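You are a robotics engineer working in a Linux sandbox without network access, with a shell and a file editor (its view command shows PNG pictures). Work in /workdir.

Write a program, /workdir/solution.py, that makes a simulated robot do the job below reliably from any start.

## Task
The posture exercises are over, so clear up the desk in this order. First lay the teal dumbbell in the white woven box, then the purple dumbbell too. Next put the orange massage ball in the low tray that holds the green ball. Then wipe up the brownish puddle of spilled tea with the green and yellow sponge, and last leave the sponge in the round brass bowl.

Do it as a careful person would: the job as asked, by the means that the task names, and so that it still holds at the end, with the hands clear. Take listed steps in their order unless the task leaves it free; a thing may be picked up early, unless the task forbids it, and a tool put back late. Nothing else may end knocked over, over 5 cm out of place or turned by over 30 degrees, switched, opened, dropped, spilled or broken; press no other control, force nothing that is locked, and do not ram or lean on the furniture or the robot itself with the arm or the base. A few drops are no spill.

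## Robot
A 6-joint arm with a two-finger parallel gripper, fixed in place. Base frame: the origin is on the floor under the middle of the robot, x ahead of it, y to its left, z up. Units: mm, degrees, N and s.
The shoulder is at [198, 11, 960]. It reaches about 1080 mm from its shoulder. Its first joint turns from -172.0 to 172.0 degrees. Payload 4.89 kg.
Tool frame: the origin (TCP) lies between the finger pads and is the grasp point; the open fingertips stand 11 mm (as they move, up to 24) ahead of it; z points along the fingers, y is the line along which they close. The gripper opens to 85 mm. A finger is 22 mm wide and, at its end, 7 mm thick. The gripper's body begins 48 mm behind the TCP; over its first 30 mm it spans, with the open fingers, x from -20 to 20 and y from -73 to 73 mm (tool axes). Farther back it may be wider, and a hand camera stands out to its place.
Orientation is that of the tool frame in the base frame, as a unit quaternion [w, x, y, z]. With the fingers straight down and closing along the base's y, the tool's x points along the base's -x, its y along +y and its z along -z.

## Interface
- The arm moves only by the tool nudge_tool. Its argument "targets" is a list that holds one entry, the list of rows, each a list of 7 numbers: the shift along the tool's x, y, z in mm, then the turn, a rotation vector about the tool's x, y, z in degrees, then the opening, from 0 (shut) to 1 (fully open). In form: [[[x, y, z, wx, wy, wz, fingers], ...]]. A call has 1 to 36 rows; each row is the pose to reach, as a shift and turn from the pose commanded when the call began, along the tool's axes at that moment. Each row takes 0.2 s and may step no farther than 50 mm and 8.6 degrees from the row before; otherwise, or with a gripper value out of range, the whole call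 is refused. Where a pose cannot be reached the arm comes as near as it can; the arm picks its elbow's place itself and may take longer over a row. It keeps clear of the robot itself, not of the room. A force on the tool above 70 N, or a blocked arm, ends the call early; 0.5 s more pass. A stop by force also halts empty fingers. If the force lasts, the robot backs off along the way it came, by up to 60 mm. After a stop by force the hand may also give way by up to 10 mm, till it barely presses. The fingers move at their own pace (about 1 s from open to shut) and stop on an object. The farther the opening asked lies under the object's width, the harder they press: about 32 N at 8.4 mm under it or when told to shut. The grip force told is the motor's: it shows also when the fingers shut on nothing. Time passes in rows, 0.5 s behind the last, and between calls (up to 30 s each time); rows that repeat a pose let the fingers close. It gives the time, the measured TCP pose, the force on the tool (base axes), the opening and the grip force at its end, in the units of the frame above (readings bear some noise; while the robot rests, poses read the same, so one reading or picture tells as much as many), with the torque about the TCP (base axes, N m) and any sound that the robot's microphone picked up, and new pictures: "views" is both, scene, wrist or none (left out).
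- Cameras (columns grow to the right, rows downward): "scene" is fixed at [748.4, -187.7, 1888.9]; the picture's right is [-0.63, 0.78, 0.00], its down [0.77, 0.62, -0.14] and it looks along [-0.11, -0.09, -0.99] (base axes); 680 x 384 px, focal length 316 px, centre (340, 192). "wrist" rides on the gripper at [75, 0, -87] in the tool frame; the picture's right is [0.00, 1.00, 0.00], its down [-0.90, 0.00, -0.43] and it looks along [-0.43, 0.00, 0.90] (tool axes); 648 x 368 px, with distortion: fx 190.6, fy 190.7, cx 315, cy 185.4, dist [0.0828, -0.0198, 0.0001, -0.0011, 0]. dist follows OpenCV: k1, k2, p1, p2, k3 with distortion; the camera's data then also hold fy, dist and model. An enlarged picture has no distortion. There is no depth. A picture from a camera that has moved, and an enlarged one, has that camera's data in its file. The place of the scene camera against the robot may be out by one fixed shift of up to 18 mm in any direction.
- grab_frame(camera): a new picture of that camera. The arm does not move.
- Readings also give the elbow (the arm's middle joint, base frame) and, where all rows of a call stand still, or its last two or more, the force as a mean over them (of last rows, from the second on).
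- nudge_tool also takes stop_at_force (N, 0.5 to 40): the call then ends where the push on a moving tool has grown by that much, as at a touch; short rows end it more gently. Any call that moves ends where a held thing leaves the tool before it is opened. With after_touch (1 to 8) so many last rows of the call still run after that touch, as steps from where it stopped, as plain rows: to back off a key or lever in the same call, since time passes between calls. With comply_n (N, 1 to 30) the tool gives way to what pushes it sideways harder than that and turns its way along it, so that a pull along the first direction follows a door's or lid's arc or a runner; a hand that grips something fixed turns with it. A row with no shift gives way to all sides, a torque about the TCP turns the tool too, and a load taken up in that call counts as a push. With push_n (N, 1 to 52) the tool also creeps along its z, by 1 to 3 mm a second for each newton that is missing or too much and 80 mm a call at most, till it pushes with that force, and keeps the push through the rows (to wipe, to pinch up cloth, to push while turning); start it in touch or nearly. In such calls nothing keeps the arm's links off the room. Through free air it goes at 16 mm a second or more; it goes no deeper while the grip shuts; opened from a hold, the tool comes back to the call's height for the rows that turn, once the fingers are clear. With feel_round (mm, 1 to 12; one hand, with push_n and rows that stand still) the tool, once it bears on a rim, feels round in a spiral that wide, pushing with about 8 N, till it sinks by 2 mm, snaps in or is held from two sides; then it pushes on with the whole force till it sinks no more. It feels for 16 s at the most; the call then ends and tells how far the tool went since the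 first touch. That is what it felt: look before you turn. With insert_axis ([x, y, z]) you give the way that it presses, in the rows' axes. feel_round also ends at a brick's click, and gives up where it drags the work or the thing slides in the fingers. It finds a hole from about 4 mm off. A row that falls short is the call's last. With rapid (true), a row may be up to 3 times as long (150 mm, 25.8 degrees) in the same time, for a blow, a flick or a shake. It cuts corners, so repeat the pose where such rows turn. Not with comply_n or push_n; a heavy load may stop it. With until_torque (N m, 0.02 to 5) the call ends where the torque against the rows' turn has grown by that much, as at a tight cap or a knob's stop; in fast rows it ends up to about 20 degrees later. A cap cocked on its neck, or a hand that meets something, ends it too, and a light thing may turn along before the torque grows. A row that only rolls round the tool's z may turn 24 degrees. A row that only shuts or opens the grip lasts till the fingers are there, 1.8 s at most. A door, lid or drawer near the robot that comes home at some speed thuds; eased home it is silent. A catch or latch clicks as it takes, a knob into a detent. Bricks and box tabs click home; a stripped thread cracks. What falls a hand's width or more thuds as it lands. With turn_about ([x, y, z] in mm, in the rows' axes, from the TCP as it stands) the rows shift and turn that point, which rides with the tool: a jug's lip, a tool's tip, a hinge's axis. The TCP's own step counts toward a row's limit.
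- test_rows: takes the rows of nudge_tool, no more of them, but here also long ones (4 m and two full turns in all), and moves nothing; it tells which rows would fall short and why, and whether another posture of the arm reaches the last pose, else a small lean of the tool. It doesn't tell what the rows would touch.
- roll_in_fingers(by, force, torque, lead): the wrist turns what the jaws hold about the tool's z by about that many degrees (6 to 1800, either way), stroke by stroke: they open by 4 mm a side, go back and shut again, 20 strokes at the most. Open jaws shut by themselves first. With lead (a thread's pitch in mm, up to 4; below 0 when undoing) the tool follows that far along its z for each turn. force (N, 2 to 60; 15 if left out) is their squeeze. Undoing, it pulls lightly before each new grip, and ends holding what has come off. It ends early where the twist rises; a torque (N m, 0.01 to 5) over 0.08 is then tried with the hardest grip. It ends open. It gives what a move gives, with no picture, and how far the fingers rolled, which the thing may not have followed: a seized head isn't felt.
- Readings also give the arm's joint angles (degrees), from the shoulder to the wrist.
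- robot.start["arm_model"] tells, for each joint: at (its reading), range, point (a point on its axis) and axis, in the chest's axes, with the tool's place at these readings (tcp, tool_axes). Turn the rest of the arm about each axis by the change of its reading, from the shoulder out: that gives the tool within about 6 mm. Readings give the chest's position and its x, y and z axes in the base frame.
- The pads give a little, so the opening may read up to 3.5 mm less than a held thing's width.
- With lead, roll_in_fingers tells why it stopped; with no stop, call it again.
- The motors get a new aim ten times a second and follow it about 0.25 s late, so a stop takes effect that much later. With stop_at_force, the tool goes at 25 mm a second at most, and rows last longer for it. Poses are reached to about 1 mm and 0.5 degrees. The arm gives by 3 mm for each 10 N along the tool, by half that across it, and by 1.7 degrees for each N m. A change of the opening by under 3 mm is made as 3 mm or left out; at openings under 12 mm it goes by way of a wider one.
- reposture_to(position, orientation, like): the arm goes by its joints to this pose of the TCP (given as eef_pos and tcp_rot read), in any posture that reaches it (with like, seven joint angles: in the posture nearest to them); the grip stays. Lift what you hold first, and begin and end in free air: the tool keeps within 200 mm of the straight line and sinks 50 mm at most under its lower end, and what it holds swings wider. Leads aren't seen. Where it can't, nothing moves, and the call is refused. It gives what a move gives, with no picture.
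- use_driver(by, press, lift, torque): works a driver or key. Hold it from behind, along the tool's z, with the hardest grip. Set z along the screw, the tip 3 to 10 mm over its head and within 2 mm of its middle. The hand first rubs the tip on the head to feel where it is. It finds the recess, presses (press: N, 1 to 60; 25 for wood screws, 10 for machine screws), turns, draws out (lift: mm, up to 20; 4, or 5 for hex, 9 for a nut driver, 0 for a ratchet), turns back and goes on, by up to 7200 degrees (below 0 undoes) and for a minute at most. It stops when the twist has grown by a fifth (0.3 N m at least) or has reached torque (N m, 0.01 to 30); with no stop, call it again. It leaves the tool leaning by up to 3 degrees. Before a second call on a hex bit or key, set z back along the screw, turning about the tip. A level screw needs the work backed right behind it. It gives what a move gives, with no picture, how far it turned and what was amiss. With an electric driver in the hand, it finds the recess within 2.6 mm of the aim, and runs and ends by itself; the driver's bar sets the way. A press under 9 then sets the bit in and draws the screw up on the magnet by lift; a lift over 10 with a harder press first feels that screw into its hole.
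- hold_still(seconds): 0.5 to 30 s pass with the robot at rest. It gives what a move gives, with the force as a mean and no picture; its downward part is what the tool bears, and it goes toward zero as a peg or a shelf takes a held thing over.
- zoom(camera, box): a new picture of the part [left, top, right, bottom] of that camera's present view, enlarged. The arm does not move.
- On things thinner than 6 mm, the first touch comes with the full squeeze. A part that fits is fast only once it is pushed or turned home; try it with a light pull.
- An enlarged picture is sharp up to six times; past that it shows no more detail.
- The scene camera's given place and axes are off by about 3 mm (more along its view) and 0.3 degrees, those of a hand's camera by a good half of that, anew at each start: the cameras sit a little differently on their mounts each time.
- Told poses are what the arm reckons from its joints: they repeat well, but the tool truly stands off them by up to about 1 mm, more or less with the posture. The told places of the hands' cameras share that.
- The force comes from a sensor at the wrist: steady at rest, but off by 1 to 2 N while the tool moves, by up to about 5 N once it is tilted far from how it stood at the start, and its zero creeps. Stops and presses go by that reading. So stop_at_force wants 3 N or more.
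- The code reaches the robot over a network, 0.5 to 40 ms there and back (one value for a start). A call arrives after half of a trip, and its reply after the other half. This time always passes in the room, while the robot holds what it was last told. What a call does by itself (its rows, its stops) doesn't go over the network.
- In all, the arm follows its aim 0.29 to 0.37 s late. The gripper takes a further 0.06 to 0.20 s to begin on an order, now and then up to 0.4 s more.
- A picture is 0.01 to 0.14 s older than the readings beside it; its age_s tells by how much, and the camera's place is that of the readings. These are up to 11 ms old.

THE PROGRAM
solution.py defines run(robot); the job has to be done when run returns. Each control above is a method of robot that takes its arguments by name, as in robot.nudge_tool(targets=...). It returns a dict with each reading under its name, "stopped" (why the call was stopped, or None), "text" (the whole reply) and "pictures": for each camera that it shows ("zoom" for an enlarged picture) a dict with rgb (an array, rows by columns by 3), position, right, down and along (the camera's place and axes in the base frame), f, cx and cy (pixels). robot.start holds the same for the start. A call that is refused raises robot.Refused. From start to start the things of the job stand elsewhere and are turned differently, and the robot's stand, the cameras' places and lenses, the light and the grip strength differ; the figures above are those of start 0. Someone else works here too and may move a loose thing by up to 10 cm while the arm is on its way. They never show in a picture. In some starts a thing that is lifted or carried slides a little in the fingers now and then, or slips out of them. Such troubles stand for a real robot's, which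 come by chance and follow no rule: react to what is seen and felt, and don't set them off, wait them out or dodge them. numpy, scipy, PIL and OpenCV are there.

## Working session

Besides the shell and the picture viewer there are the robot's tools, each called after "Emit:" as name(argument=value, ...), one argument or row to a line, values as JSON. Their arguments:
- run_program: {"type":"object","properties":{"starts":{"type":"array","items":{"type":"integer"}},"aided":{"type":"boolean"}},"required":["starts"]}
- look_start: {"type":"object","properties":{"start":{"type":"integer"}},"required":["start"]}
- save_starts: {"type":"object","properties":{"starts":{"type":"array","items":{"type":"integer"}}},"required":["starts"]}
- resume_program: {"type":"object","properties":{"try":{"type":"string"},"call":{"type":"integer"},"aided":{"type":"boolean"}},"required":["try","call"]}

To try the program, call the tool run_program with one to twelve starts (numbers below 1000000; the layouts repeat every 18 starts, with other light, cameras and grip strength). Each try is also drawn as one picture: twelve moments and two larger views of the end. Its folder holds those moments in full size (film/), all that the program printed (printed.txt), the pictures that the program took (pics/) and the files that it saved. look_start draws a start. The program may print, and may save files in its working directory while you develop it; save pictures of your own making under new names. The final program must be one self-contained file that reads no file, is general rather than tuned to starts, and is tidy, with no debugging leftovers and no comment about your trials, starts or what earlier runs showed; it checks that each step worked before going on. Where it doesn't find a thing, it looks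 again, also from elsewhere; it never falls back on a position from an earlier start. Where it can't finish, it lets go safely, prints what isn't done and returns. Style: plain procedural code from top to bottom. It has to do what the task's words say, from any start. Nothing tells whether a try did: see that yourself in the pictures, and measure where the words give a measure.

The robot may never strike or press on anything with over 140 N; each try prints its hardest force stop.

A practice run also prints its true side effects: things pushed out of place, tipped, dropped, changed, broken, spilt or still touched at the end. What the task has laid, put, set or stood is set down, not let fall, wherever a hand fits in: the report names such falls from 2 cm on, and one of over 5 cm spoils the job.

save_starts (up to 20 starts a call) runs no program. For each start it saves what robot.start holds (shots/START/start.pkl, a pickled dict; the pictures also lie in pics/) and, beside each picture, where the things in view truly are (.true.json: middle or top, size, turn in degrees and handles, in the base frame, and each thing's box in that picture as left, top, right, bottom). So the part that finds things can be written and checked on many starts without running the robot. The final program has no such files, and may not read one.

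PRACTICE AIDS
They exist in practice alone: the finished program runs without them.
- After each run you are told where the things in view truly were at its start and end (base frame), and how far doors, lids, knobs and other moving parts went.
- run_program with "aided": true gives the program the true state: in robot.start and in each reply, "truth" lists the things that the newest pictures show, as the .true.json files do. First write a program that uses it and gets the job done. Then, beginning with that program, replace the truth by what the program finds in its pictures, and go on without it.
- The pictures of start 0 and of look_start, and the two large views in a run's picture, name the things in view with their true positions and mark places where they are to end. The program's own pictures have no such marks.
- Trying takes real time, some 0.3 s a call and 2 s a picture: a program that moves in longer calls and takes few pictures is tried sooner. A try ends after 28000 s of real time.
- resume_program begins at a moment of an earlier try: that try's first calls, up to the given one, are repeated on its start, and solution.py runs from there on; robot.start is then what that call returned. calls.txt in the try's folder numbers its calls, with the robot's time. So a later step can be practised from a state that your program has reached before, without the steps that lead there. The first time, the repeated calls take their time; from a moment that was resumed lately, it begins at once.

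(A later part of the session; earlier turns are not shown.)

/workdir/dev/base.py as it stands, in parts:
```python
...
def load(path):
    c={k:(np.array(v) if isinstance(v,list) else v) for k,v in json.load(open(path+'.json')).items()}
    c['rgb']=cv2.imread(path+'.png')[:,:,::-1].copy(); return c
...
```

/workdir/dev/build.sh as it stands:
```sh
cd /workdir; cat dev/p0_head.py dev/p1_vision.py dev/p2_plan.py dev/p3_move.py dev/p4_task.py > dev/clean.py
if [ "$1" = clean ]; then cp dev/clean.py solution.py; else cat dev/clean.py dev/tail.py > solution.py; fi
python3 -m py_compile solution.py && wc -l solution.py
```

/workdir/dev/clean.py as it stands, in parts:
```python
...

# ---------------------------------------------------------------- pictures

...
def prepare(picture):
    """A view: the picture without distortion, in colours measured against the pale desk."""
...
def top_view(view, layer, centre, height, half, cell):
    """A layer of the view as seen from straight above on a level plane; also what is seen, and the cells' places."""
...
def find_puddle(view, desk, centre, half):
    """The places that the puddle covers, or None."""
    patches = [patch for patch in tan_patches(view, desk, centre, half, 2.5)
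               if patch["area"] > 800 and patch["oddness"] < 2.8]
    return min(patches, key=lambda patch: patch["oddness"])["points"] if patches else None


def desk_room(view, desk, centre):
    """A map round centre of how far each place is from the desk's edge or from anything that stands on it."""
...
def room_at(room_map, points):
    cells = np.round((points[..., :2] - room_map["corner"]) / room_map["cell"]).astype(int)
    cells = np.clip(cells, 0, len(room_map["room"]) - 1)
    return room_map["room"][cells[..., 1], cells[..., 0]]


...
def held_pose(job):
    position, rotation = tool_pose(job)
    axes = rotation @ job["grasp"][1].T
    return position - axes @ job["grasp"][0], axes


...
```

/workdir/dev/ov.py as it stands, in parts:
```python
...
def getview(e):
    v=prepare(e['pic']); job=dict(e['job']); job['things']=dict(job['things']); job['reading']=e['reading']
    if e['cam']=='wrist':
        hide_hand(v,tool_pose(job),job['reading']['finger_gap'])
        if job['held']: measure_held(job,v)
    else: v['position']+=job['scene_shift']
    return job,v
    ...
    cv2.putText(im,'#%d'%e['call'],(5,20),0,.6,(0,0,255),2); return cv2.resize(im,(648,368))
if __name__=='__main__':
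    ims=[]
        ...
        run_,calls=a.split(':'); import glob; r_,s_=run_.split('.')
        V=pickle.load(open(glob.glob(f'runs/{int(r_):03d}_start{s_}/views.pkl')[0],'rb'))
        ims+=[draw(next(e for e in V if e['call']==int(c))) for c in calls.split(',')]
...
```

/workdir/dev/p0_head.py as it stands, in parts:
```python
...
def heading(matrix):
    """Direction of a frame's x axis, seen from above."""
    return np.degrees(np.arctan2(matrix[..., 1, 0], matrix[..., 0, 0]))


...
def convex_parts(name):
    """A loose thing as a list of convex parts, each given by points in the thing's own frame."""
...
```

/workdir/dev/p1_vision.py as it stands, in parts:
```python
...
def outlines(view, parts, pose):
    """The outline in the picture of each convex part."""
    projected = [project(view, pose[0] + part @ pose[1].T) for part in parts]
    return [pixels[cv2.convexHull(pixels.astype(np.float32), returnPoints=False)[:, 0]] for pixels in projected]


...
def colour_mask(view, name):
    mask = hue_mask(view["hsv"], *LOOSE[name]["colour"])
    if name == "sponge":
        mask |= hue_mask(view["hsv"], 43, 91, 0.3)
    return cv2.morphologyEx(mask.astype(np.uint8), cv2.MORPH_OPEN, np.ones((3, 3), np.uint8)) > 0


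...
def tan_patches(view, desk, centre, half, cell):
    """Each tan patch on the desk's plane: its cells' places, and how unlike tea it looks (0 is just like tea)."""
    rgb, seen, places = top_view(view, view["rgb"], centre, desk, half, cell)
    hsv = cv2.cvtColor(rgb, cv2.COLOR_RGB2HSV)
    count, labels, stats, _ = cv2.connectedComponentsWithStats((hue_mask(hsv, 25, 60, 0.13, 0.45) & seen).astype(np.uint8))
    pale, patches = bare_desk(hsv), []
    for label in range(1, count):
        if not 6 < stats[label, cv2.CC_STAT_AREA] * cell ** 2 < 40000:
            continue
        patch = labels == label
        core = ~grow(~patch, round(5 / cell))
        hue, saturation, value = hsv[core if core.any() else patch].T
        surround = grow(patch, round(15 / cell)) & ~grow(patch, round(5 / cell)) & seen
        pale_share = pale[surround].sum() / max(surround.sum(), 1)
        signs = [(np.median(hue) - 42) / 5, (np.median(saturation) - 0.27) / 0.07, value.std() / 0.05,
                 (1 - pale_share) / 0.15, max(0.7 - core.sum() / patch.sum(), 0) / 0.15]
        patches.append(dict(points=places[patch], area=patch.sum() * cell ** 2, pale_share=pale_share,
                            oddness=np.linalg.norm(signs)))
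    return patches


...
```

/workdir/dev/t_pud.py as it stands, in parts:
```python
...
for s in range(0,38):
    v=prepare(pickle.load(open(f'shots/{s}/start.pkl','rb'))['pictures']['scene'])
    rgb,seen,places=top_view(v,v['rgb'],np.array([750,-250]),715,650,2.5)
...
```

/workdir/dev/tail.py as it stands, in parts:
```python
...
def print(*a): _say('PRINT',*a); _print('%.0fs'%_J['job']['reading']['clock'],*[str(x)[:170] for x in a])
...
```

```bash
cd /workdir; grep -B8 -A3 "MOVED" runs/008_start2/log.txt | cut -c1-200; grep -E "held purple|cont box" runs/008_start2/log.txt | cut -c1-220 | head -24; for s in 1 2 3 4 5 6; do echo S$s; grep -E "tea left|strokes|fingers 37|held sponge|touch at" runs/008_start$s/log.txt | cut -c1-200 | tail -12; done
```

```text
 51.2 #23  loose purple dumbbell q 0.90 s 0.94 [ 661.3 -318.2  741. ] err [1.3 1.8 0. ] 0.4 tilt 0
 51.2 == lay the teal dumbbell in the box True
 51.2 plan grasp purple dumbbell at [ 661.3 -316.5  750.8] lean 10 j6 -37 spare 261 58.0 0.5s
 54.5 #25  loose teal dumbbell -
 54.5 #25  loose purple dumbbell q 0.95 s 0.90 [ 661.1 -317.1  741. ] err [1.1 2.9 0. ] 0.2 tilt 0
 54.5 #25  loose orange ball q 0.85 s 1.04 [780.7 -71.7 746.5] err [-0.3  1.3  0.5]
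 54.5 #25  loose sponge q 0.97 s 1.00 [630.2 -73.  731. ] err [-0.8  0.   0. ] -0.6 tilt 0
 54.5 plan grasp purple dumbbell at [ 661.1 -315.4  750.8] lean 10 j6 -37 spare 262 58.0 0.5s
 54.5 TRUTH MOVED purple dumbbell [ 660. -320.  741.] -> [ 699. -272.  741.]
 57.2 #27  loose teal dumbbell -
 57.2 #27  loose purple dumbbell q 0.92 s 0.70 [ 700.2 -269.4  741. ] err [1.2 1.6 0. ] -0.1 tilt 0
 57.2 #27  loose orange ball q 0.82 s 1.02 [780.6 -71.9 746.5] err [-0.4  1.1  0.5]
 57.2 #27  loose sponge -
 57.2 PRINT lay the purple dumbbell in the box: the purple dumbbell has moved
 57.2 TRUTH MOVED purple dumbbell [ 699. -271.  741.] -> [ 708. -261.  741.]
 65.9 #31  cont box q 0.74 s 1.00 [ 672.7 -545.   715. ] err [2.7 5. ] 0.0 tilt 0
 65.9 #31  cont bowl q 0.90 s 1.00 [838.7 116.8 715. ] err [ 1.7 -0.2]
 65.9 #31  loose teal dumbbell q 0.87 s 1.03 [ 673.8 -494.9  756. ] err [1.8 5.1 0. ] -0.3 tilt 0
  5.1 #2  cont box q 0.77 s 1.00 [ 657.7 -547.5  715. ] err [-12.3   2.5] -0.0 tilt 0
 31.8 #16  cont box q 0.74 s 0.57 [ 672.3 -546.3  715. ] err [2.3 3.7] 0.0 tilt 0
 65.9 #31  cont box q 0.74 s 1.00 [ 672.7 -545.   715. ] err [2.7 5. ] 0.0 tilt 0
 89.6 #43  held purple dumbbell in tool [ 2.8  3.2 16.8] rot [ 15.2   5.1 178. ] err [-1.5  2.8 -9.7] 1.0 tilt 1 gap 28.4 41.7 F [0.1, 0.7, -9.8]
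 89.6 #43  cont box q 0.69 s 0.70 [ 682.7 -547.5  715. ] err [12.7  2.5] -0.0 tilt 0
 92.5 #45  held purple dumbbell in tool [ 3.   4.1 16.6] rot [ 16.    5.6 177.8] err [ 1.9  3.4 -9.9] 1.3 tilt 9 gap 28.4 41.7 F [0.1, 0.4, -9.9]
 92.5 #45  cont box q 0.73 s 0.49 [ 670.4 -547.4  715. ] err [0.4 2.6] 0.1 tilt 0
 98.6 #47  held purple dumbbell in tool [ 4.1  3.3 17. ] rot [ 14.1   5.5 178.3] err [ 3.2 -2.9 -8.5] 1.8 tilt 10 gap 28.8 42.0 F [-0.1, 0.9, -9.6]
 98.6 #47  cont box q 0.74 s 0.41 [ 674.9 -548.9  715. ] err [4.9 1.1] -2.4 tilt 0
101.5 #49  held purple dumbbell in tool [ 4.1  3.4 17.8] rot [ 14.3   4.7 178.1] err [ 0.8 -4.2 -9.1] 1.8 tilt 9 gap 28.8 41.4 F [-0.2, 0.4, -10.6]
101.5 #49  cont box q 0.74 s 0.42 [ 677.6 -553.9  715. ] err [ 7.6 -3.9] 0.1 tilt 0
110.2 #53  held purple dumbbell in tool [ 3.6  3.7 17.3] rot [ 14.6   4.1 178.2] err [ 1.8  3.8 -8.5] 1.7 tilt 9 gap 28.8 42.0 F [-0.2, -0.1, -9.8]
110.2 #53  cont box q 0.82 s 0.50 [ 670.8 -547.2  715. ] err [0.8 2.8] 0.4 tilt 0
112.9 #55  held purple dumbbell in tool [ 3.1  3.2 17. ] rot [ 14.3  11.9 177.5] err [-0.7  3.7 -7.6] 1.4 tilt 9 gap 28.8 41.9 F [0.0, -0.4, -10.7]
112.9 #55  cont box q 0.85 s 0.49 [ 668.3 -547.2  715. ] err [-1.7  2.8] 0.0 tilt 0
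122.2 #59  held purple dumbbell in tool [ 4.2  3.4 17.8] rot [ 14.1   3.6 178.2] err [ 2.3 -3.7 -7.8] 2.3 tilt 11 gap 28.8 41.5 F [-0.1, 1.2, -9.9]
122.2 #59  cont box q 0.79 s 0.40 [ 679.  -552.4  715. ] err [ 9.  -2.4] 2.3 tilt 0
128.9 #61  held purple dumbbell in tool [ 4.   3.3 20.4] rot [  8.6   8.  179.4] err [ 1.1  2.8 -5.1] -0.0 tilt 9 gap 28.8 41.8 F [-0.3, 0.7, -9.9]
128.9 #61  cont box q 0.84 s 0.49 [ 671.5 -547.4  715. ] err [1.5 2.6] -0.0 tilt 0
137.9 #65  cont box q 0.74 s 1.00 [ 672.7 -545.   715. ] err [2.7 5. ] -0.0 tilt 0
144.3 #68  held purple dumbbell in tool [ 5.   2.8 20.8] rot [  8.    9.  179.4] err [ 2.1 -2.4 -5. ] 0.3 tilt 6 gap 28.8 41.5 F [-0.8, 1.5, -9.8]
144.3 #68  cont box q 0.76 s 0.44 [ 680.5 -552.1  715. ] err [10.5 -2.1] 2.9 tilt 0
345.9 #172  cont box q 0.74 s 1.00 [ 672.7 -545.   715. ] err [2.7 5. ] -0.0 tilt 0
S1
540.5 #240 touch at [ 924.7 -160.   765.5] lean 0 j6 114 spare 39 dz -9.3 F [-0.1, 0.7, 0.0]
561.0 #250 fingers 37.0 40.4 7.1 F [-0.2, 0.3, 5.0] [646.8, -86.9, 753.0]
567.1 #254  held sponge in tool [ 0.4  0.  22.4] rot [-0.1  9.6 -0. ] err [-2.1  1.5  6.1] -0.3 tilt 0 gap 39.3 5.2 F [-0.8, 0.3, -0.7]
567.1 #254 tea left mm2 5054.400000000001 [701.6  50.8]
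567.1 strokes 4138 270 2 [675.7 118.1 675.7 -26.4 722.  118.1 722.  -26.4]
613.3 #278  held sponge in tool [ 0.1  0.  22.3] rot [-0.1  9.6 -0. ] err [-1.7  0.6  6.1] 0.4 tilt 0 gap 39.3 5.0 F [-0.5, 0.4, -1.2]
613.3 #278 tea left mm2 0.0 
613.3 strokes 5036 15 2 [649.2   2.3 766.1  33.6 632.4  51.4 752.7  83.7]
663.7 #306  held sponge in tool [ 0.   0.  22.3] rot [-0.1  9.6 -0. ] err [-0.3  2.1  6.7] 0.7 tilt 0 gap 39.3 5.5 F [0.5, 0.1, -1.2]
663.7 #306 tea left mm2 0.0 
667.1 #308  held sponge in tool [ 0.4  0.  22.4] rot [-0.1  9.6 -0. ] err [1.2 2.2 6.6] 0.9 tilt 0 gap 39.3 5.0 F [-0.1, -0.4, -0.3]
675.5 #311 touch at [979.2  88.9 760. ] lean 10 j6 130 spare 25 dz 5.2 F [0.5, -0.2, 0.8]
S2
195.9 #94 touch at [ 914.9 -161.9  768.4] lean 0 j6 111 spare 48 dz -7.6 F [0.1, 0.9, 0.6]
214.1 #104 fingers 37.0 38.7 8.1 F [-0.4, 1.1, 6.0] [635.2, -74.7, 752.1]
219.9 #108  held sponge in tool [ 1.5  0.  21.1] rot [   0.2   -0.1 -179.6] err [1.2 1.6 6.5] -0.5 tilt 0 gap 38.1 6.1 F [0.5, 0.4, 0.2]
219.9 #108 tea left mm2 5160.4800000000005 [661.7  94.5]
219.9 strokes 4134 270 2 [643.  167.  643.   23.8 681.1 167.  681.1  23.7]
273.5 #135  held sponge in tool [ 0.7  0.  21.1] rot [   0.2   -0.1 -179.6] err [-1.9 -0.3  6.8] -0.7 tilt 0 gap 38.1 6.1 F [0.2, 0.3, -0.5]
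273.5 #135 tea left mm2 0.0 
273.5 strokes 4960 270 2 [643.  167.  643.   23.8 681.1 167.  681.1  23.7]
322.2 #161  held sponge in tool [-0.9 -0.  21.1] rot [   0.2   -0.1 -179.6] err [-0.7  0.3  6.8] -0.6 tilt 0 gap 38.1 5.7 F [-0.2, -0.2, -0.7]
322.2 #161 tea left mm2 0.0 
324.4 #163  held sponge in tool [ 1.8  0.  21.1] rot [   0.2   -0.1 -179.6] err [-2.8  0.4  6.3] -0.8 tilt 0 gap 38.1 6.2 F [-0.1, 1.0, -0.5]
332.9 #166 touch at [836.2 120.8 759.1] lean 0 j6 -1 spare 133 dz 7.9 F [-0.2, 0.4, 1.2]
S3
212.6 #109 touch at [906.9 -83.7 768.1] lean 0 j6 31 spare 67 dz -6.7 F [0.4, -0.8, 0.9]
230.3 #119 fingers 37.0 38.8 8.1 F [-1.0, -0.5, 6.2] [648.6, -107.7, 752.5]
236.5 #123  held sponge in tool [ 1.9  0.  21.5] rot [  -0.2    0.2 -179.7] err [-0.6 -0.9  5.7] -0.2 tilt 0 gap 38.1 5.7 F [0.7, -1.4, 0.7]
236.5 #123 tea left mm2 6074.64 [660.7  95.4]
236.5 strokes 4832 105 2 [692.3  24.  654.  167.  646.   13.3 608.1 154.7]
284.9 #149  held sponge in tool [ 0.6 -0.  21.5] rot [  -0.2    0.2 -179.7] err [ 0.7 -0.6  6.6] -0.1 tilt 0 gap 38.1 5.8 F [-0.1, -0.9, 0.4]
284.9 #149 tea left mm2 0.0 
284.9 strokes 5770 105 2 [692.3  24.  654.  167.  646.   13.3 608.1 154.7]
335.2 #177  held sponge in tool [ 0.6 -0.  21.5] rot [  -0.2    0.2 -179.7] err [ 0.  -0.6  6.1] -0.6 tilt 0 gap 38.1 6.1 F [0.6, -0.6, 0.1]
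335.2 #177 tea left mm2 0.0 
337.2 #179  held sponge in tool [ 2.   0.  21.5] rot [  -0.2    0.2 -179.7] err [-1.  -1.4  6.3] -1.0 tilt 0 gap 38.1 6.1 F [0.4, -0.8, 0.3]
345.9 #182 touch at [804.2 152.6 759.5] lean 0 j6 -15 spare 160 dz 6.0 F [0.4, -0.8, 1.9]
S4
188.8 #89 touch at [911.  -31.4 759.9] lean 0 j6 123 spare 67 dz -3.8 F [0.3, 1.0, -0.1]
206.6 #99 fingers 37.0 40.0 7.9 F [0.1, 0.6, 5.0] [577.8, -15.6, 752.3]
212.3 #103  held sponge in tool [ 2.  -0.  21.3] rot [-0.3 -0.2 -0.1] err [-0.4  0.6  5.2] -0.3 tilt 0 gap 39.2 5.8 F [0.3, 0.5, -0.4]
212.3 #103 tea left mm2 5795.400000000001 [656.7 144. ]
212.3 strokes 4627 30 2 [625.4  90.3 725.2 147.9 594.2 132.3 699.3 192.9]
266.2 #129  held sponge in tool [ 1.4 -0.  21.3] rot [-0.3 -0.2 -0.1] err [-0.1  1.2  5.7] -2.1 tilt 0 gap 39.2 5.4 F [-0.2, 0.0, -0.6]
266.2 #129 tea left mm2 0.0 
266.2 strokes 5539 30 2 [625.4  90.3 725.2 147.9 594.2 132.3 699.3 192.9]
312.4 #156  held sponge in tool [ 1.4 -0.  21.3] rot [-0.3 -0.2 -0.1] err [-0.6  0.6  5.7] -1.1 tilt 0 gap 39.2 5.8 F [-0.2, 0.3, -1.0]
312.4 #156 tea left mm2 0.0 
315.6 #158  held sponge in tool [ 3.  -0.  21.3] rot [-0.3 -0.2 -0.1] err [0.7 0.5 5.9] -1.0 tilt 0 gap 39.2 5.8 F [-0.3, 0.6, -0.5]
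323.7 #161 touch at [885.1 214.6 759.3] lean 0 j6 -115 spare 67 dz 9.1 F [0.9, -0.5, 1.1]
S5
196.8 #94 touch at [858.4 -82.7 759. ] lean 0 j6 31 spare 116 dz -3.2 F [0.2, 0.0, 0.4]
214.4 #104 fingers 37.0 38.4 8.4 F [-1.0, -0.5, 5.7] [577.1, -34.7, 752.7]
220.7 #108  held sponge in tool [ 1.5  0.  21.7] rot [ 0.3 -0.3  0.1] err [0.3 0.4 6.3] -0.6 tilt 0 gap 38.4 6.1 F [0.0, -1.0, -0.9]
220.7 #108 tea left mm2 6776.64 [607.8  98.9]
220.7 strokes 5290 60 2 [593.2  20.2 665.1 144.8 541.9  50.9 613.3 174.7]
272.0 #137  held sponge in tool [ 1.9  0.  21.7] rot [ 0.3 -0.3  0.1] err [0.7 1.2 6.5] -0.8 tilt 0 gap 38.4 5.8 F [0.4, 0.0, 0.4]
272.0 #137 tea left mm2 0.0 
272.0 strokes 6236 75 2 [608.1  16.6 647.  161.7 551.8  31.7 590.7 176.8]
322.7 #165  held sponge in tool [ 1.5  0.  21.7] rot [ 0.3 -0.3  0.1] err [0.5 1.1 6.5] -0.7 tilt 0 gap 38.4 6.4 F [0.2, 0.1, 0.1]
322.7 #165 tea left mm2 0.0 
325.7 #167  held sponge in tool [ 3.7  0.  21.7] rot [ 0.3 -0.3  0.1] err [-1.7  2.5  6.8] -0.6 tilt 0 gap 38.4 5.8 F [0.5, -0.9, 0.3]
334.2 #170 touch at [868.2 188.6 759.7] lean 0 j6 18 spare 90 dz 4.9 F [0.1, 0.0, 2.7]
S6
436.2 #196 tea left mm2 6954.4800000000005 [606.5  82.8]
436.2 strokes 5409 300 3 [534.3  36.9 567.  -19.7 537.9 134.8 624.3 -14.8 582.5 161.7 678.6  -4.7]
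508.5 #236  held sponge in tool [-1.4  0.  21.6] rot [  0.2   0.6 179.9] err [-1.1 -0.3  6.5] 1.0 tilt 0 gap 38.7 5.7 F [0.7, 0.3, 0.0]
508.5 #236 tea left mm2 1163.76 [543.9  40.3]
508.5 strokes 7106 300 3 [482.3 127.1 587.3 -54.9 529.5 149.4 630.9 -26.2 582.5 161.7 678.6  -4.7]
586.4 #276  held sponge in tool [-1.3  0.  21.6] rot [  0.2   0.6 179.9] err [-1.  -0.6  6.1] 0.2 tilt 0 gap 38.7 5.9 F [0.3, 0.7, -0.2]
586.4 #276 tea left mm2 2258.88 [500.7  65.1]
586.4 strokes 1448 300 1 [450.  147.5 576.8 -72.1]
615.3 #289  held sponge in tool [-1.3  0.  21.6] rot [  0.2   0.6 179.9] err [-1.2 -0.6  5.6] 0.4 tilt 0 gap 38.7 6.0 F [0.1, 0.4, -0.1]
615.3 #289 tea left mm2 0.0 
619.2 #291  held sponge in tool [-1.5  0.  21.6] rot [  0.2   0.6 179.9] err [-1.4 -0.6  5.5] 1.0 tilt 0 gap 38.7 5.7 F [-0.3, 0.4, -0.1]
627.5 #294 touch at [811.3 170.  759.6] lean 0 j6 152 spare 149 dz 6.9 F [-0.8, 0.5, 2.6]
```

```bash
cd /workdir; python3 dev/ov.py 8.6:196,236,276,289 8.2:43,61
```

```text
(no output)
```

View /workdir/dev/t.png

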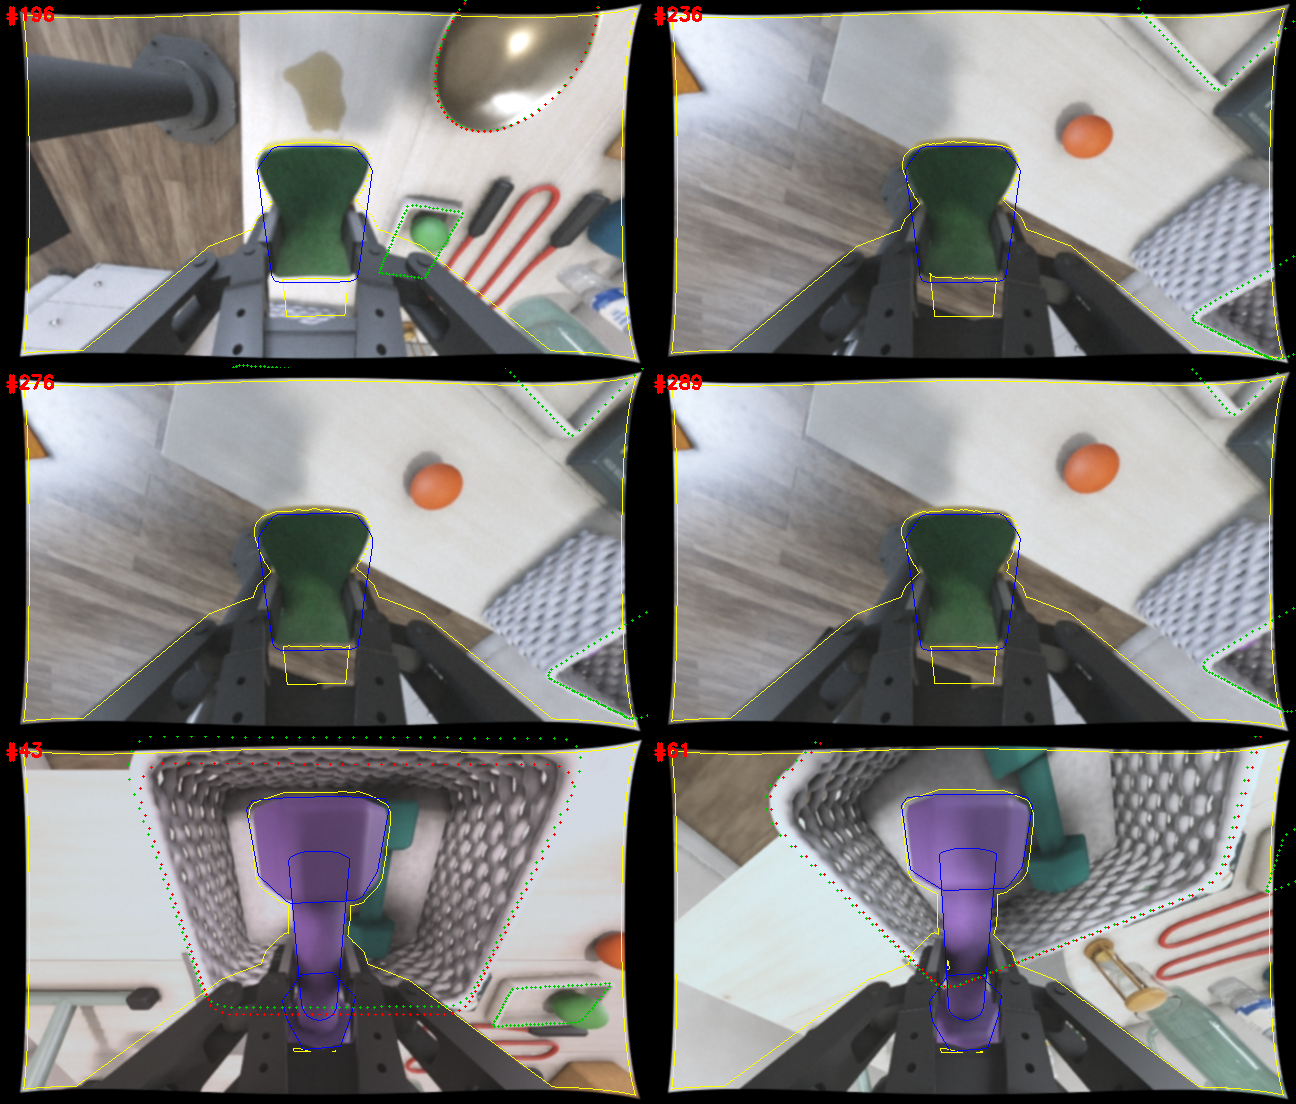

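```bash
cd /workdir; cat dev/t_pud.py | head -30; cat > dev/t_room.py <<'E'
import sys,pickle
exec(open('dev/clean.py').read())
ims=[]
for s in range(int(sys.argv[1]),int(sys.argv[2])):
    st=pickle.load(open(f'shots/{s}/start.pkl','rb')); v=prepare(st['pictures']['scene'])
    wet=find_puddle(v,715,np.array([710,-150,0.]),700)
    if wet is None: continue
    c=wet.mean(0); rgb,seen,pl=top_view(v,v['rgb'],c,715,300,2.5)
    im=np.clip(rgb[:,:,::-1]*210,0,255).astype('u1').copy(); r=desk_room(v,715,c)
    m=room_at(r,pl)>4; cs,_=cv2.findContours(m.astype('u1'),cv2.RETR_LIST,cv2.CHAIN_APPROX_NONE); cv2.drawContours(im,cs,-1,(0,0,255),1)
    cv2.putText(im,str(s),(3,14),0,.5,(255,0,0),1); ims.append(im)
while len(ims)%6: ims.append(0*ims[0])
cv2.imwrite('dev/t.png',np.vstack([np.hstack(ims[i:i+6]) for i in range(0,len(ims),6)]))
E
sh dev/build.sh; python3 dev/t_room.py 0 38
```

```text
import sys,pickle,json,time
sys.path.insert(0,'dev')
from t_scene import *
rows=[]
for s in range(0,38):
    v=prepare(pickle.load(open(f'shots/{s}/start.pkl','rb'))['pictures']['scene'])
    rgb,seen,places=top_view(v,v['rgb'],np.array([750,-250]),715,650,2.5)
    hsv=cv2.cvtColor(rgb,cv2.COLOR_RGB2HSV)
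    m=hue_mask(hsv,25,60,.13,.55)&seen
    n,L,st,mid=cv2.connectedComponentsWithStats(m.astype('u1'))
    desk=(hsv[...,1]<.13)&(hsv[...,2]>.65)
    for k in range(1,n):
        a=st[k,4]*6.25
        if a<600 or a>40000: continue
        b=L==k; core=~grow(~b,2)
        if not core.any(): continue
        r=grow(b,6)&~grow(b,2)
        rows.append((s,*places[b].mean(0),a,*np.median(hsv[core],0),hsv[core][:,2].std(),desk[r].mean(),core.sum()/b.sum()))
R=np.array(rows); np.set_printoptions(precision=2,suppress=True)
pud=(R[:,1]<760)&(R[:,1]>540)&(R[:,2]>-60)&(R[:,2]<200)&(R[:,8]>.7)
print(pud.sum(),len(set(R[pud,0]))); print(np.percentile(R[pud],[0,10,50,90,100],axis=0))
O=R[~pud]; print(len(O)); print(O[(O[:,8]>.55)&(O[:,7]<.1)][:40])
1311 solution.py
```

View /workdir/dev/t.png

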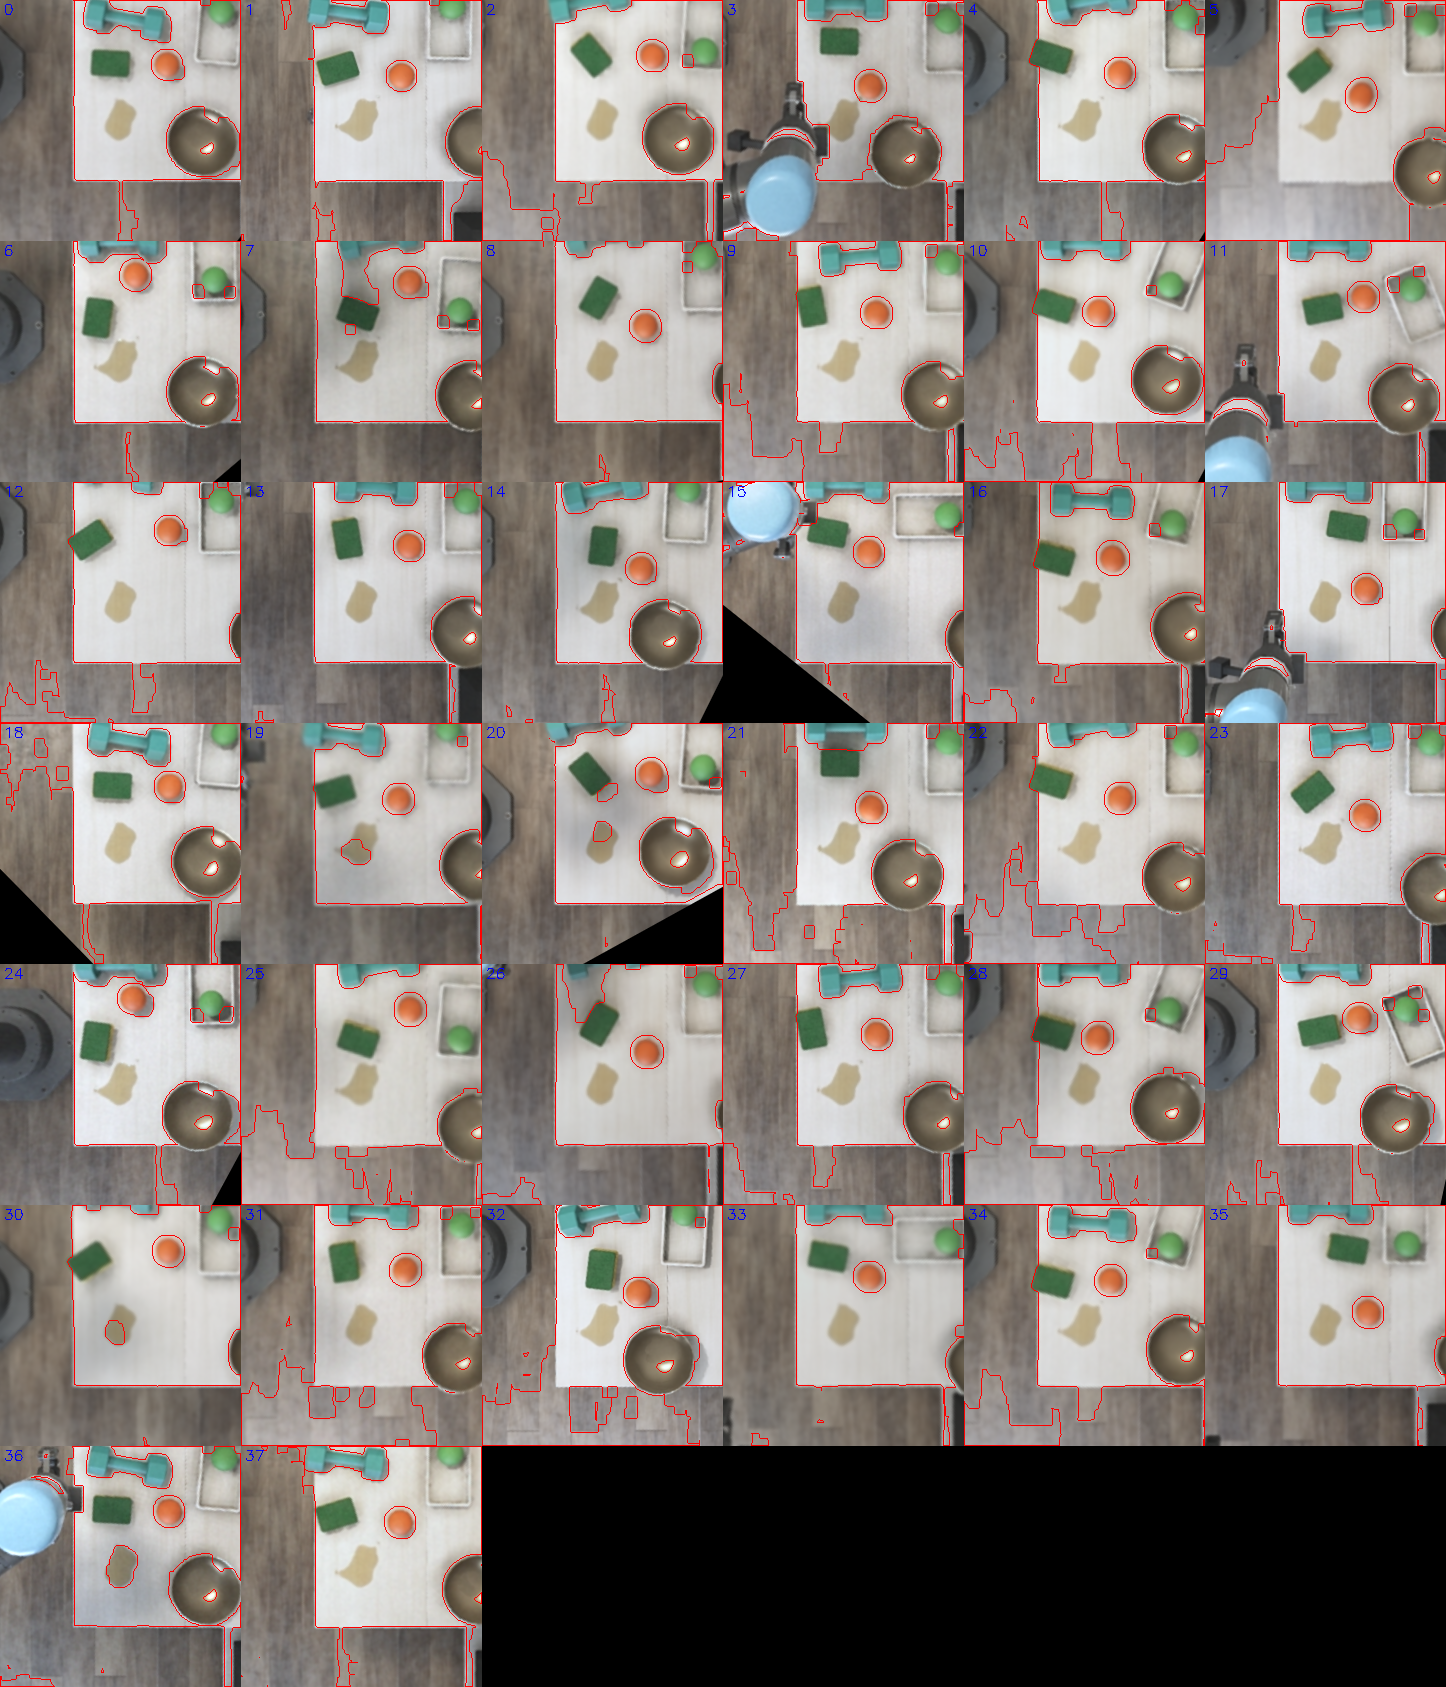

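```bash
cd /workdir; cat > dev/t_tea.py <<'E'
import sys,glob,pickle
args=sys.argv[1:]; sys.argv=sys.argv[:1]
exec(open('dev/ov.py').read().split("if __name__")[0])
ims=[]
for a in args:
    r,cs_=a.split(':'); r_,s_=r.split('.'); V=pickle.load(open(f'runs/{int(r_):03d}_start{s_}/views.pkl','rb'))
    for c in cs_.split(','):
        e=next(e for e in V if e['call']==int(c)); job,v=getview(e); w=job['wiped']; cen=(w.min(0)+w.max(0))/2
        rgb,seen,pl=top_view(v,v['rgb'],cen,715,200,1.25); im=np.clip(rgb[:,:,::-1]*230,0,255).astype('u1').copy()
        cs,_=cv2.findContours(seen.astype('u1'),cv2.RETR_LIST,cv2.CHAIN_APPROX_NONE); cv2.drawContours(im,cs,-1,(0,255,255),1)
        for p in tan_patches(v,715,cen,200,1.25):
            q=np.round((p['points']-pl[0,0])/1.25).astype(int); m=np.zeros(seen.shape,'u1'); m[q[:,1],q[:,0]]=1
            cs,_=cv2.findContours(m,cv2.RETR_LIST,cv2.CHAIN_APPROX_NONE); cv2.drawContours(im,cs,-1,(0,0,255) if p['pale_share']>.75 else (255,0,0),1)
            if p['pale_share']>.75: print(a,c,p['points'].mean(0).round(),p['area'],round(p['pale_share'],2),round(p['oddness'],1),np.median(cv2.cvtColor(rgb,cv2.COLOR_RGB2HSV)[m>0],0).round(2))
        cv2.putText(im,f'{r} #{c}',(3,14),0,.5,(255,0,0),1); ims.append(im)
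while len(ims)%4: ims.append(0*ims[0])
cv2.imwrite('dev/t.png',np.vstack([np.hstack(ims[i:i+4]) for i in range(0,len(ims),4)]))
E
python3 dev/t_tea.py 8.6:196,236,276,289 8.5:108,137 8.3:123,149 8.4:103,129 8.1:254,278
```

```text
8.6:196,236,276,289 196 [607.  24.] 1240.625 0.98 5.3 [53.39  0.31  1.07]
8.6:196,236,276,289 196 [606.  96.] 5725.0 0.98 1.0 [42.98  0.21  0.72]
8.6:196,236,276,289 236 [ 483. -115.] 171.875 1.0 5.6 [27.52  0.19  0.5 ]
8.6:196,236,276,289 236 [544.  40.] 1165.625 0.97 5.1 [47.42  0.35  0.74]
8.6:196,236,276,289 236 [482. 153.] 9.375 0.85 5.9 [28.04  0.13  0.62]
8.6:196,236,276,289 276 [ 477. -129.] 767.1875 1.0 3.3 [29.6   0.22  0.51]
8.6:196,236,276,289 276 [501.  65.] 2259.375 0.85 4.9 [45.17  0.17  0.65]
8.6:196,236,276,289 289 [ 467. -138.] 1620.3125 1.0 2.5 [30.94  0.21  0.54]
8.6:196,236,276,289 289 [481.  64.] 2875.0 0.76 4.2 [33.08  0.16  0.59]
8.5:108,137 108 [608.  99.] 6787.5 1.0 1.0 [42.31  0.31  0.86]
8.5:108,137 108 [680. 272.] 4379.6875 0.75 3.2 [31.82  0.16  0.55]
8.3:123,149 123 [661.  95.] 6084.375 1.0 0.2 [41.85  0.26  0.9 ]
8.3:123,149 123 [711. 270.] 5739.0625 0.84 3.5 [28.51  0.18  0.57]
8.3:123,149 149 [532. 207.] 1854.6875 1.0 4.2 [28.17  0.17  0.67]
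8.3:123,149 149 [712. 272.] 5185.9375 0.79 3.8 [27.88  0.17  0.57]
8.4:103,129 103 [504. -30.] 3420.3125 1.0 2.5 [30.01  0.22  0.53]
8.4:103,129 103 [657. 144.] 5804.6875 1.0 1.1 [44.17  0.23  0.82]
8.4:103,129 103 [505. 215.] 92.1875 0.81 5.8 [29.99  0.13  0.57]
8.4:103,129 103 [531. 213.] 10.9375 1.0 5.7 [29.04  0.13  0.63]
8.4:103,129 103 [519. 230.] 7.8125 0.99 5.8 [27.78  0.13  0.58]
8.4:103,129 129 [848. 208.] 498.4375 0.99 3.6 [36.74  0.19  0.78]
8.1:254,278 254 [558. -46.] 15414.0625 0.8 2.9 [30.05  0.24  0.58]
8.1:254,278 254 [702.  51.] 5062.5 1.0 0.3 [42.1   0.25  0.9 ]
8.1:254,278 254 [722. 234.] 6.25 0.79 6.2 [25.27  0.13  0.69]
8.1:254,278 278 [573.  12.] 11531.25 0.96 2.7 [30.04  0.22  0.59]
8.1:254,278 278 [ 894. -145.] 253.125 1.0 2.9 [35.62  0.14  0.66]
```

View /workdir/dev/t.png

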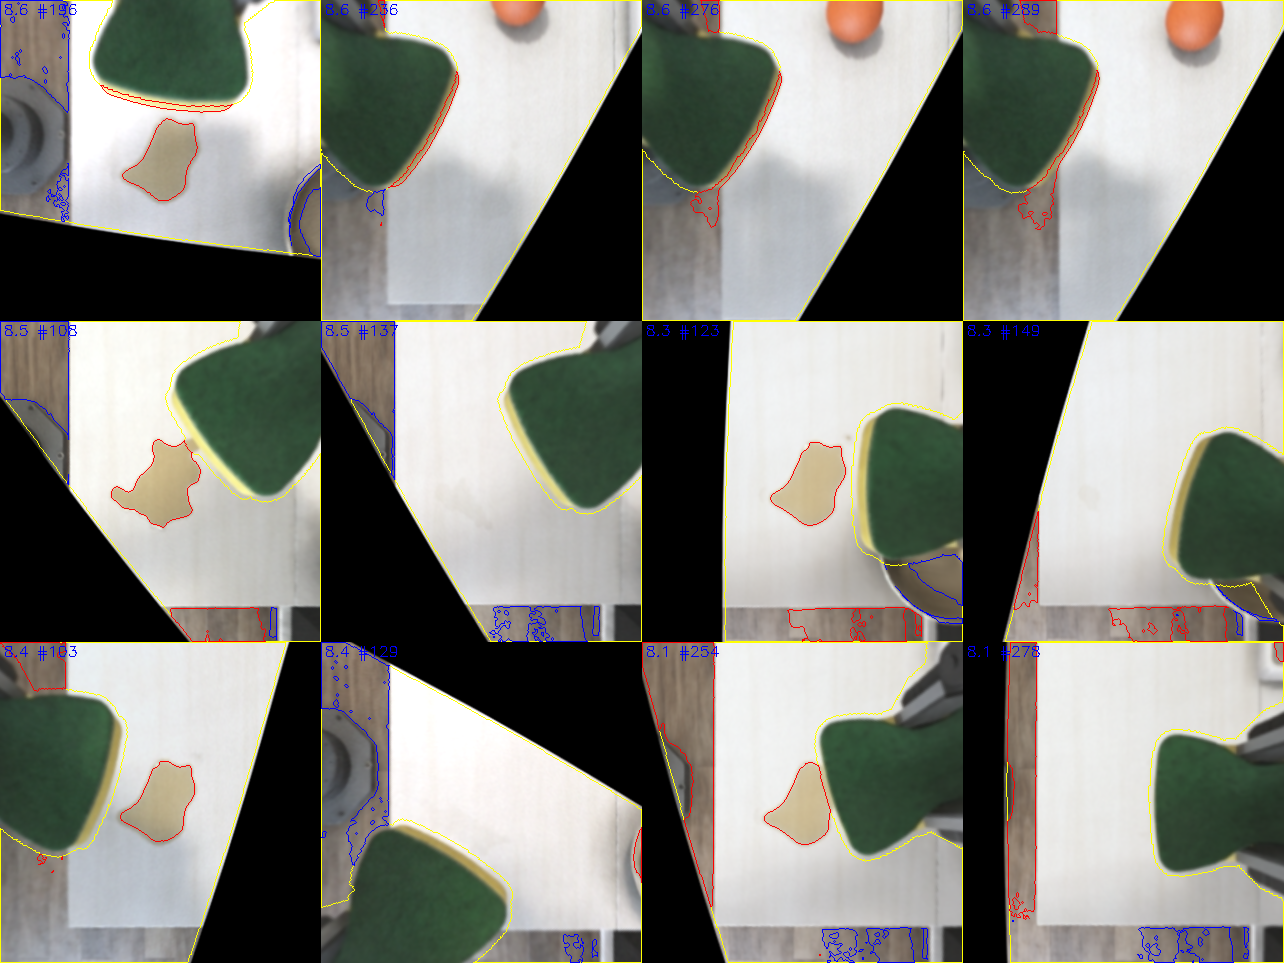

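```bash
cd /workdir; cat > dev/t_held.py <<'E'
import sys,glob,pickle
args=sys.argv[1:]; sys.argv=sys.argv[:1]
exec(open('dev/ov.py').read().split("if __name__")[0])
OFF={'007_start0':(1.4,.7,-2),'008_start1':(1.2,-.7,4),'008_start2':(2.7,.2,2.4),'008_start3':(-.4,1,3),'008_start4':(2,2.9,0),'008_start5':(1.4,3.2,0),'008_start6':(-.8,.1,-2.2)}
ims=[]
for r,c in (('008_start2',43),('008_start1',43),('008_start4',47),('008_start5',62),('008_start1',25),('007_start0',34)):
    V=pickle.load(open(f'runs/{r}/views.pkl','rb')); e=next(e for e in V if e['call']==c)
    job=dict(e['job']); job['reading']=e['reading']; v=prepare(e['pic']); o=OFF[r]; v['position']=v['position']-o[0]*v['right']-o[1]*v['down']-o[2]*v['along']
    n=job['held']; hp=held_pose(job); im=np.clip(v['rgb'][:,:,::-1]*230,0,255).astype('u1')
    K=2.2; im=cv2.resize(im[30:330,215:415],None,fx=K,fy=K,interpolation=cv2.INTER_CUBIC)
    for ol in outlines(v,convex_parts(n),(e['T'][n][0],hp[1])): cv2.polylines(im,[((ol-[215,30]+.5)*K).astype('i4')],True,(0,255,0),1)
    m=colour_mask(v,n)[30:330,215:415]; cs,_=cv2.findContours(cv2.resize(m.astype('u1'),None,fx=K,fy=K),cv2.RETR_LIST,cv2.CHAIN_APPROX_NONE); cv2.drawContours(im,cs,-1,(0,255,255),1)
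    print(r,c,hp[0]-e['T'][n][0],e['T'][n][1:],heading(hp[1])); ims.append(im)
cv2.imwrite('dev/t.png',np.vstack([np.hstack(ims[:3]),np.hstack(ims[3:])]))
E
python3 dev/t_held.py
```

```text
008_start2 43 [ 1.95109749 -0.47075723 -0.20708932] (0.0, 1) 179.96249271112066
008_start1 43 [0.75770716 0.13309454 0.62119266] (0.0, 0) -179.7299774681795
008_start4 47 [3.40723753 0.85939919 0.10242778] (175.0, 120) 174.65094968084216
008_start5 62 [3.65116903 0.33479766 4.30008737] (0.0, 1) 179.93750532948425
008_start1 25 [ 0.74130367  0.58664927 -0.09836504] (-180.0, 0) -179.9002788276144
007_start0 34 [-0.42074852  0.6504939   0.52780195] (-12.0, 0) 168.84018515766687
```

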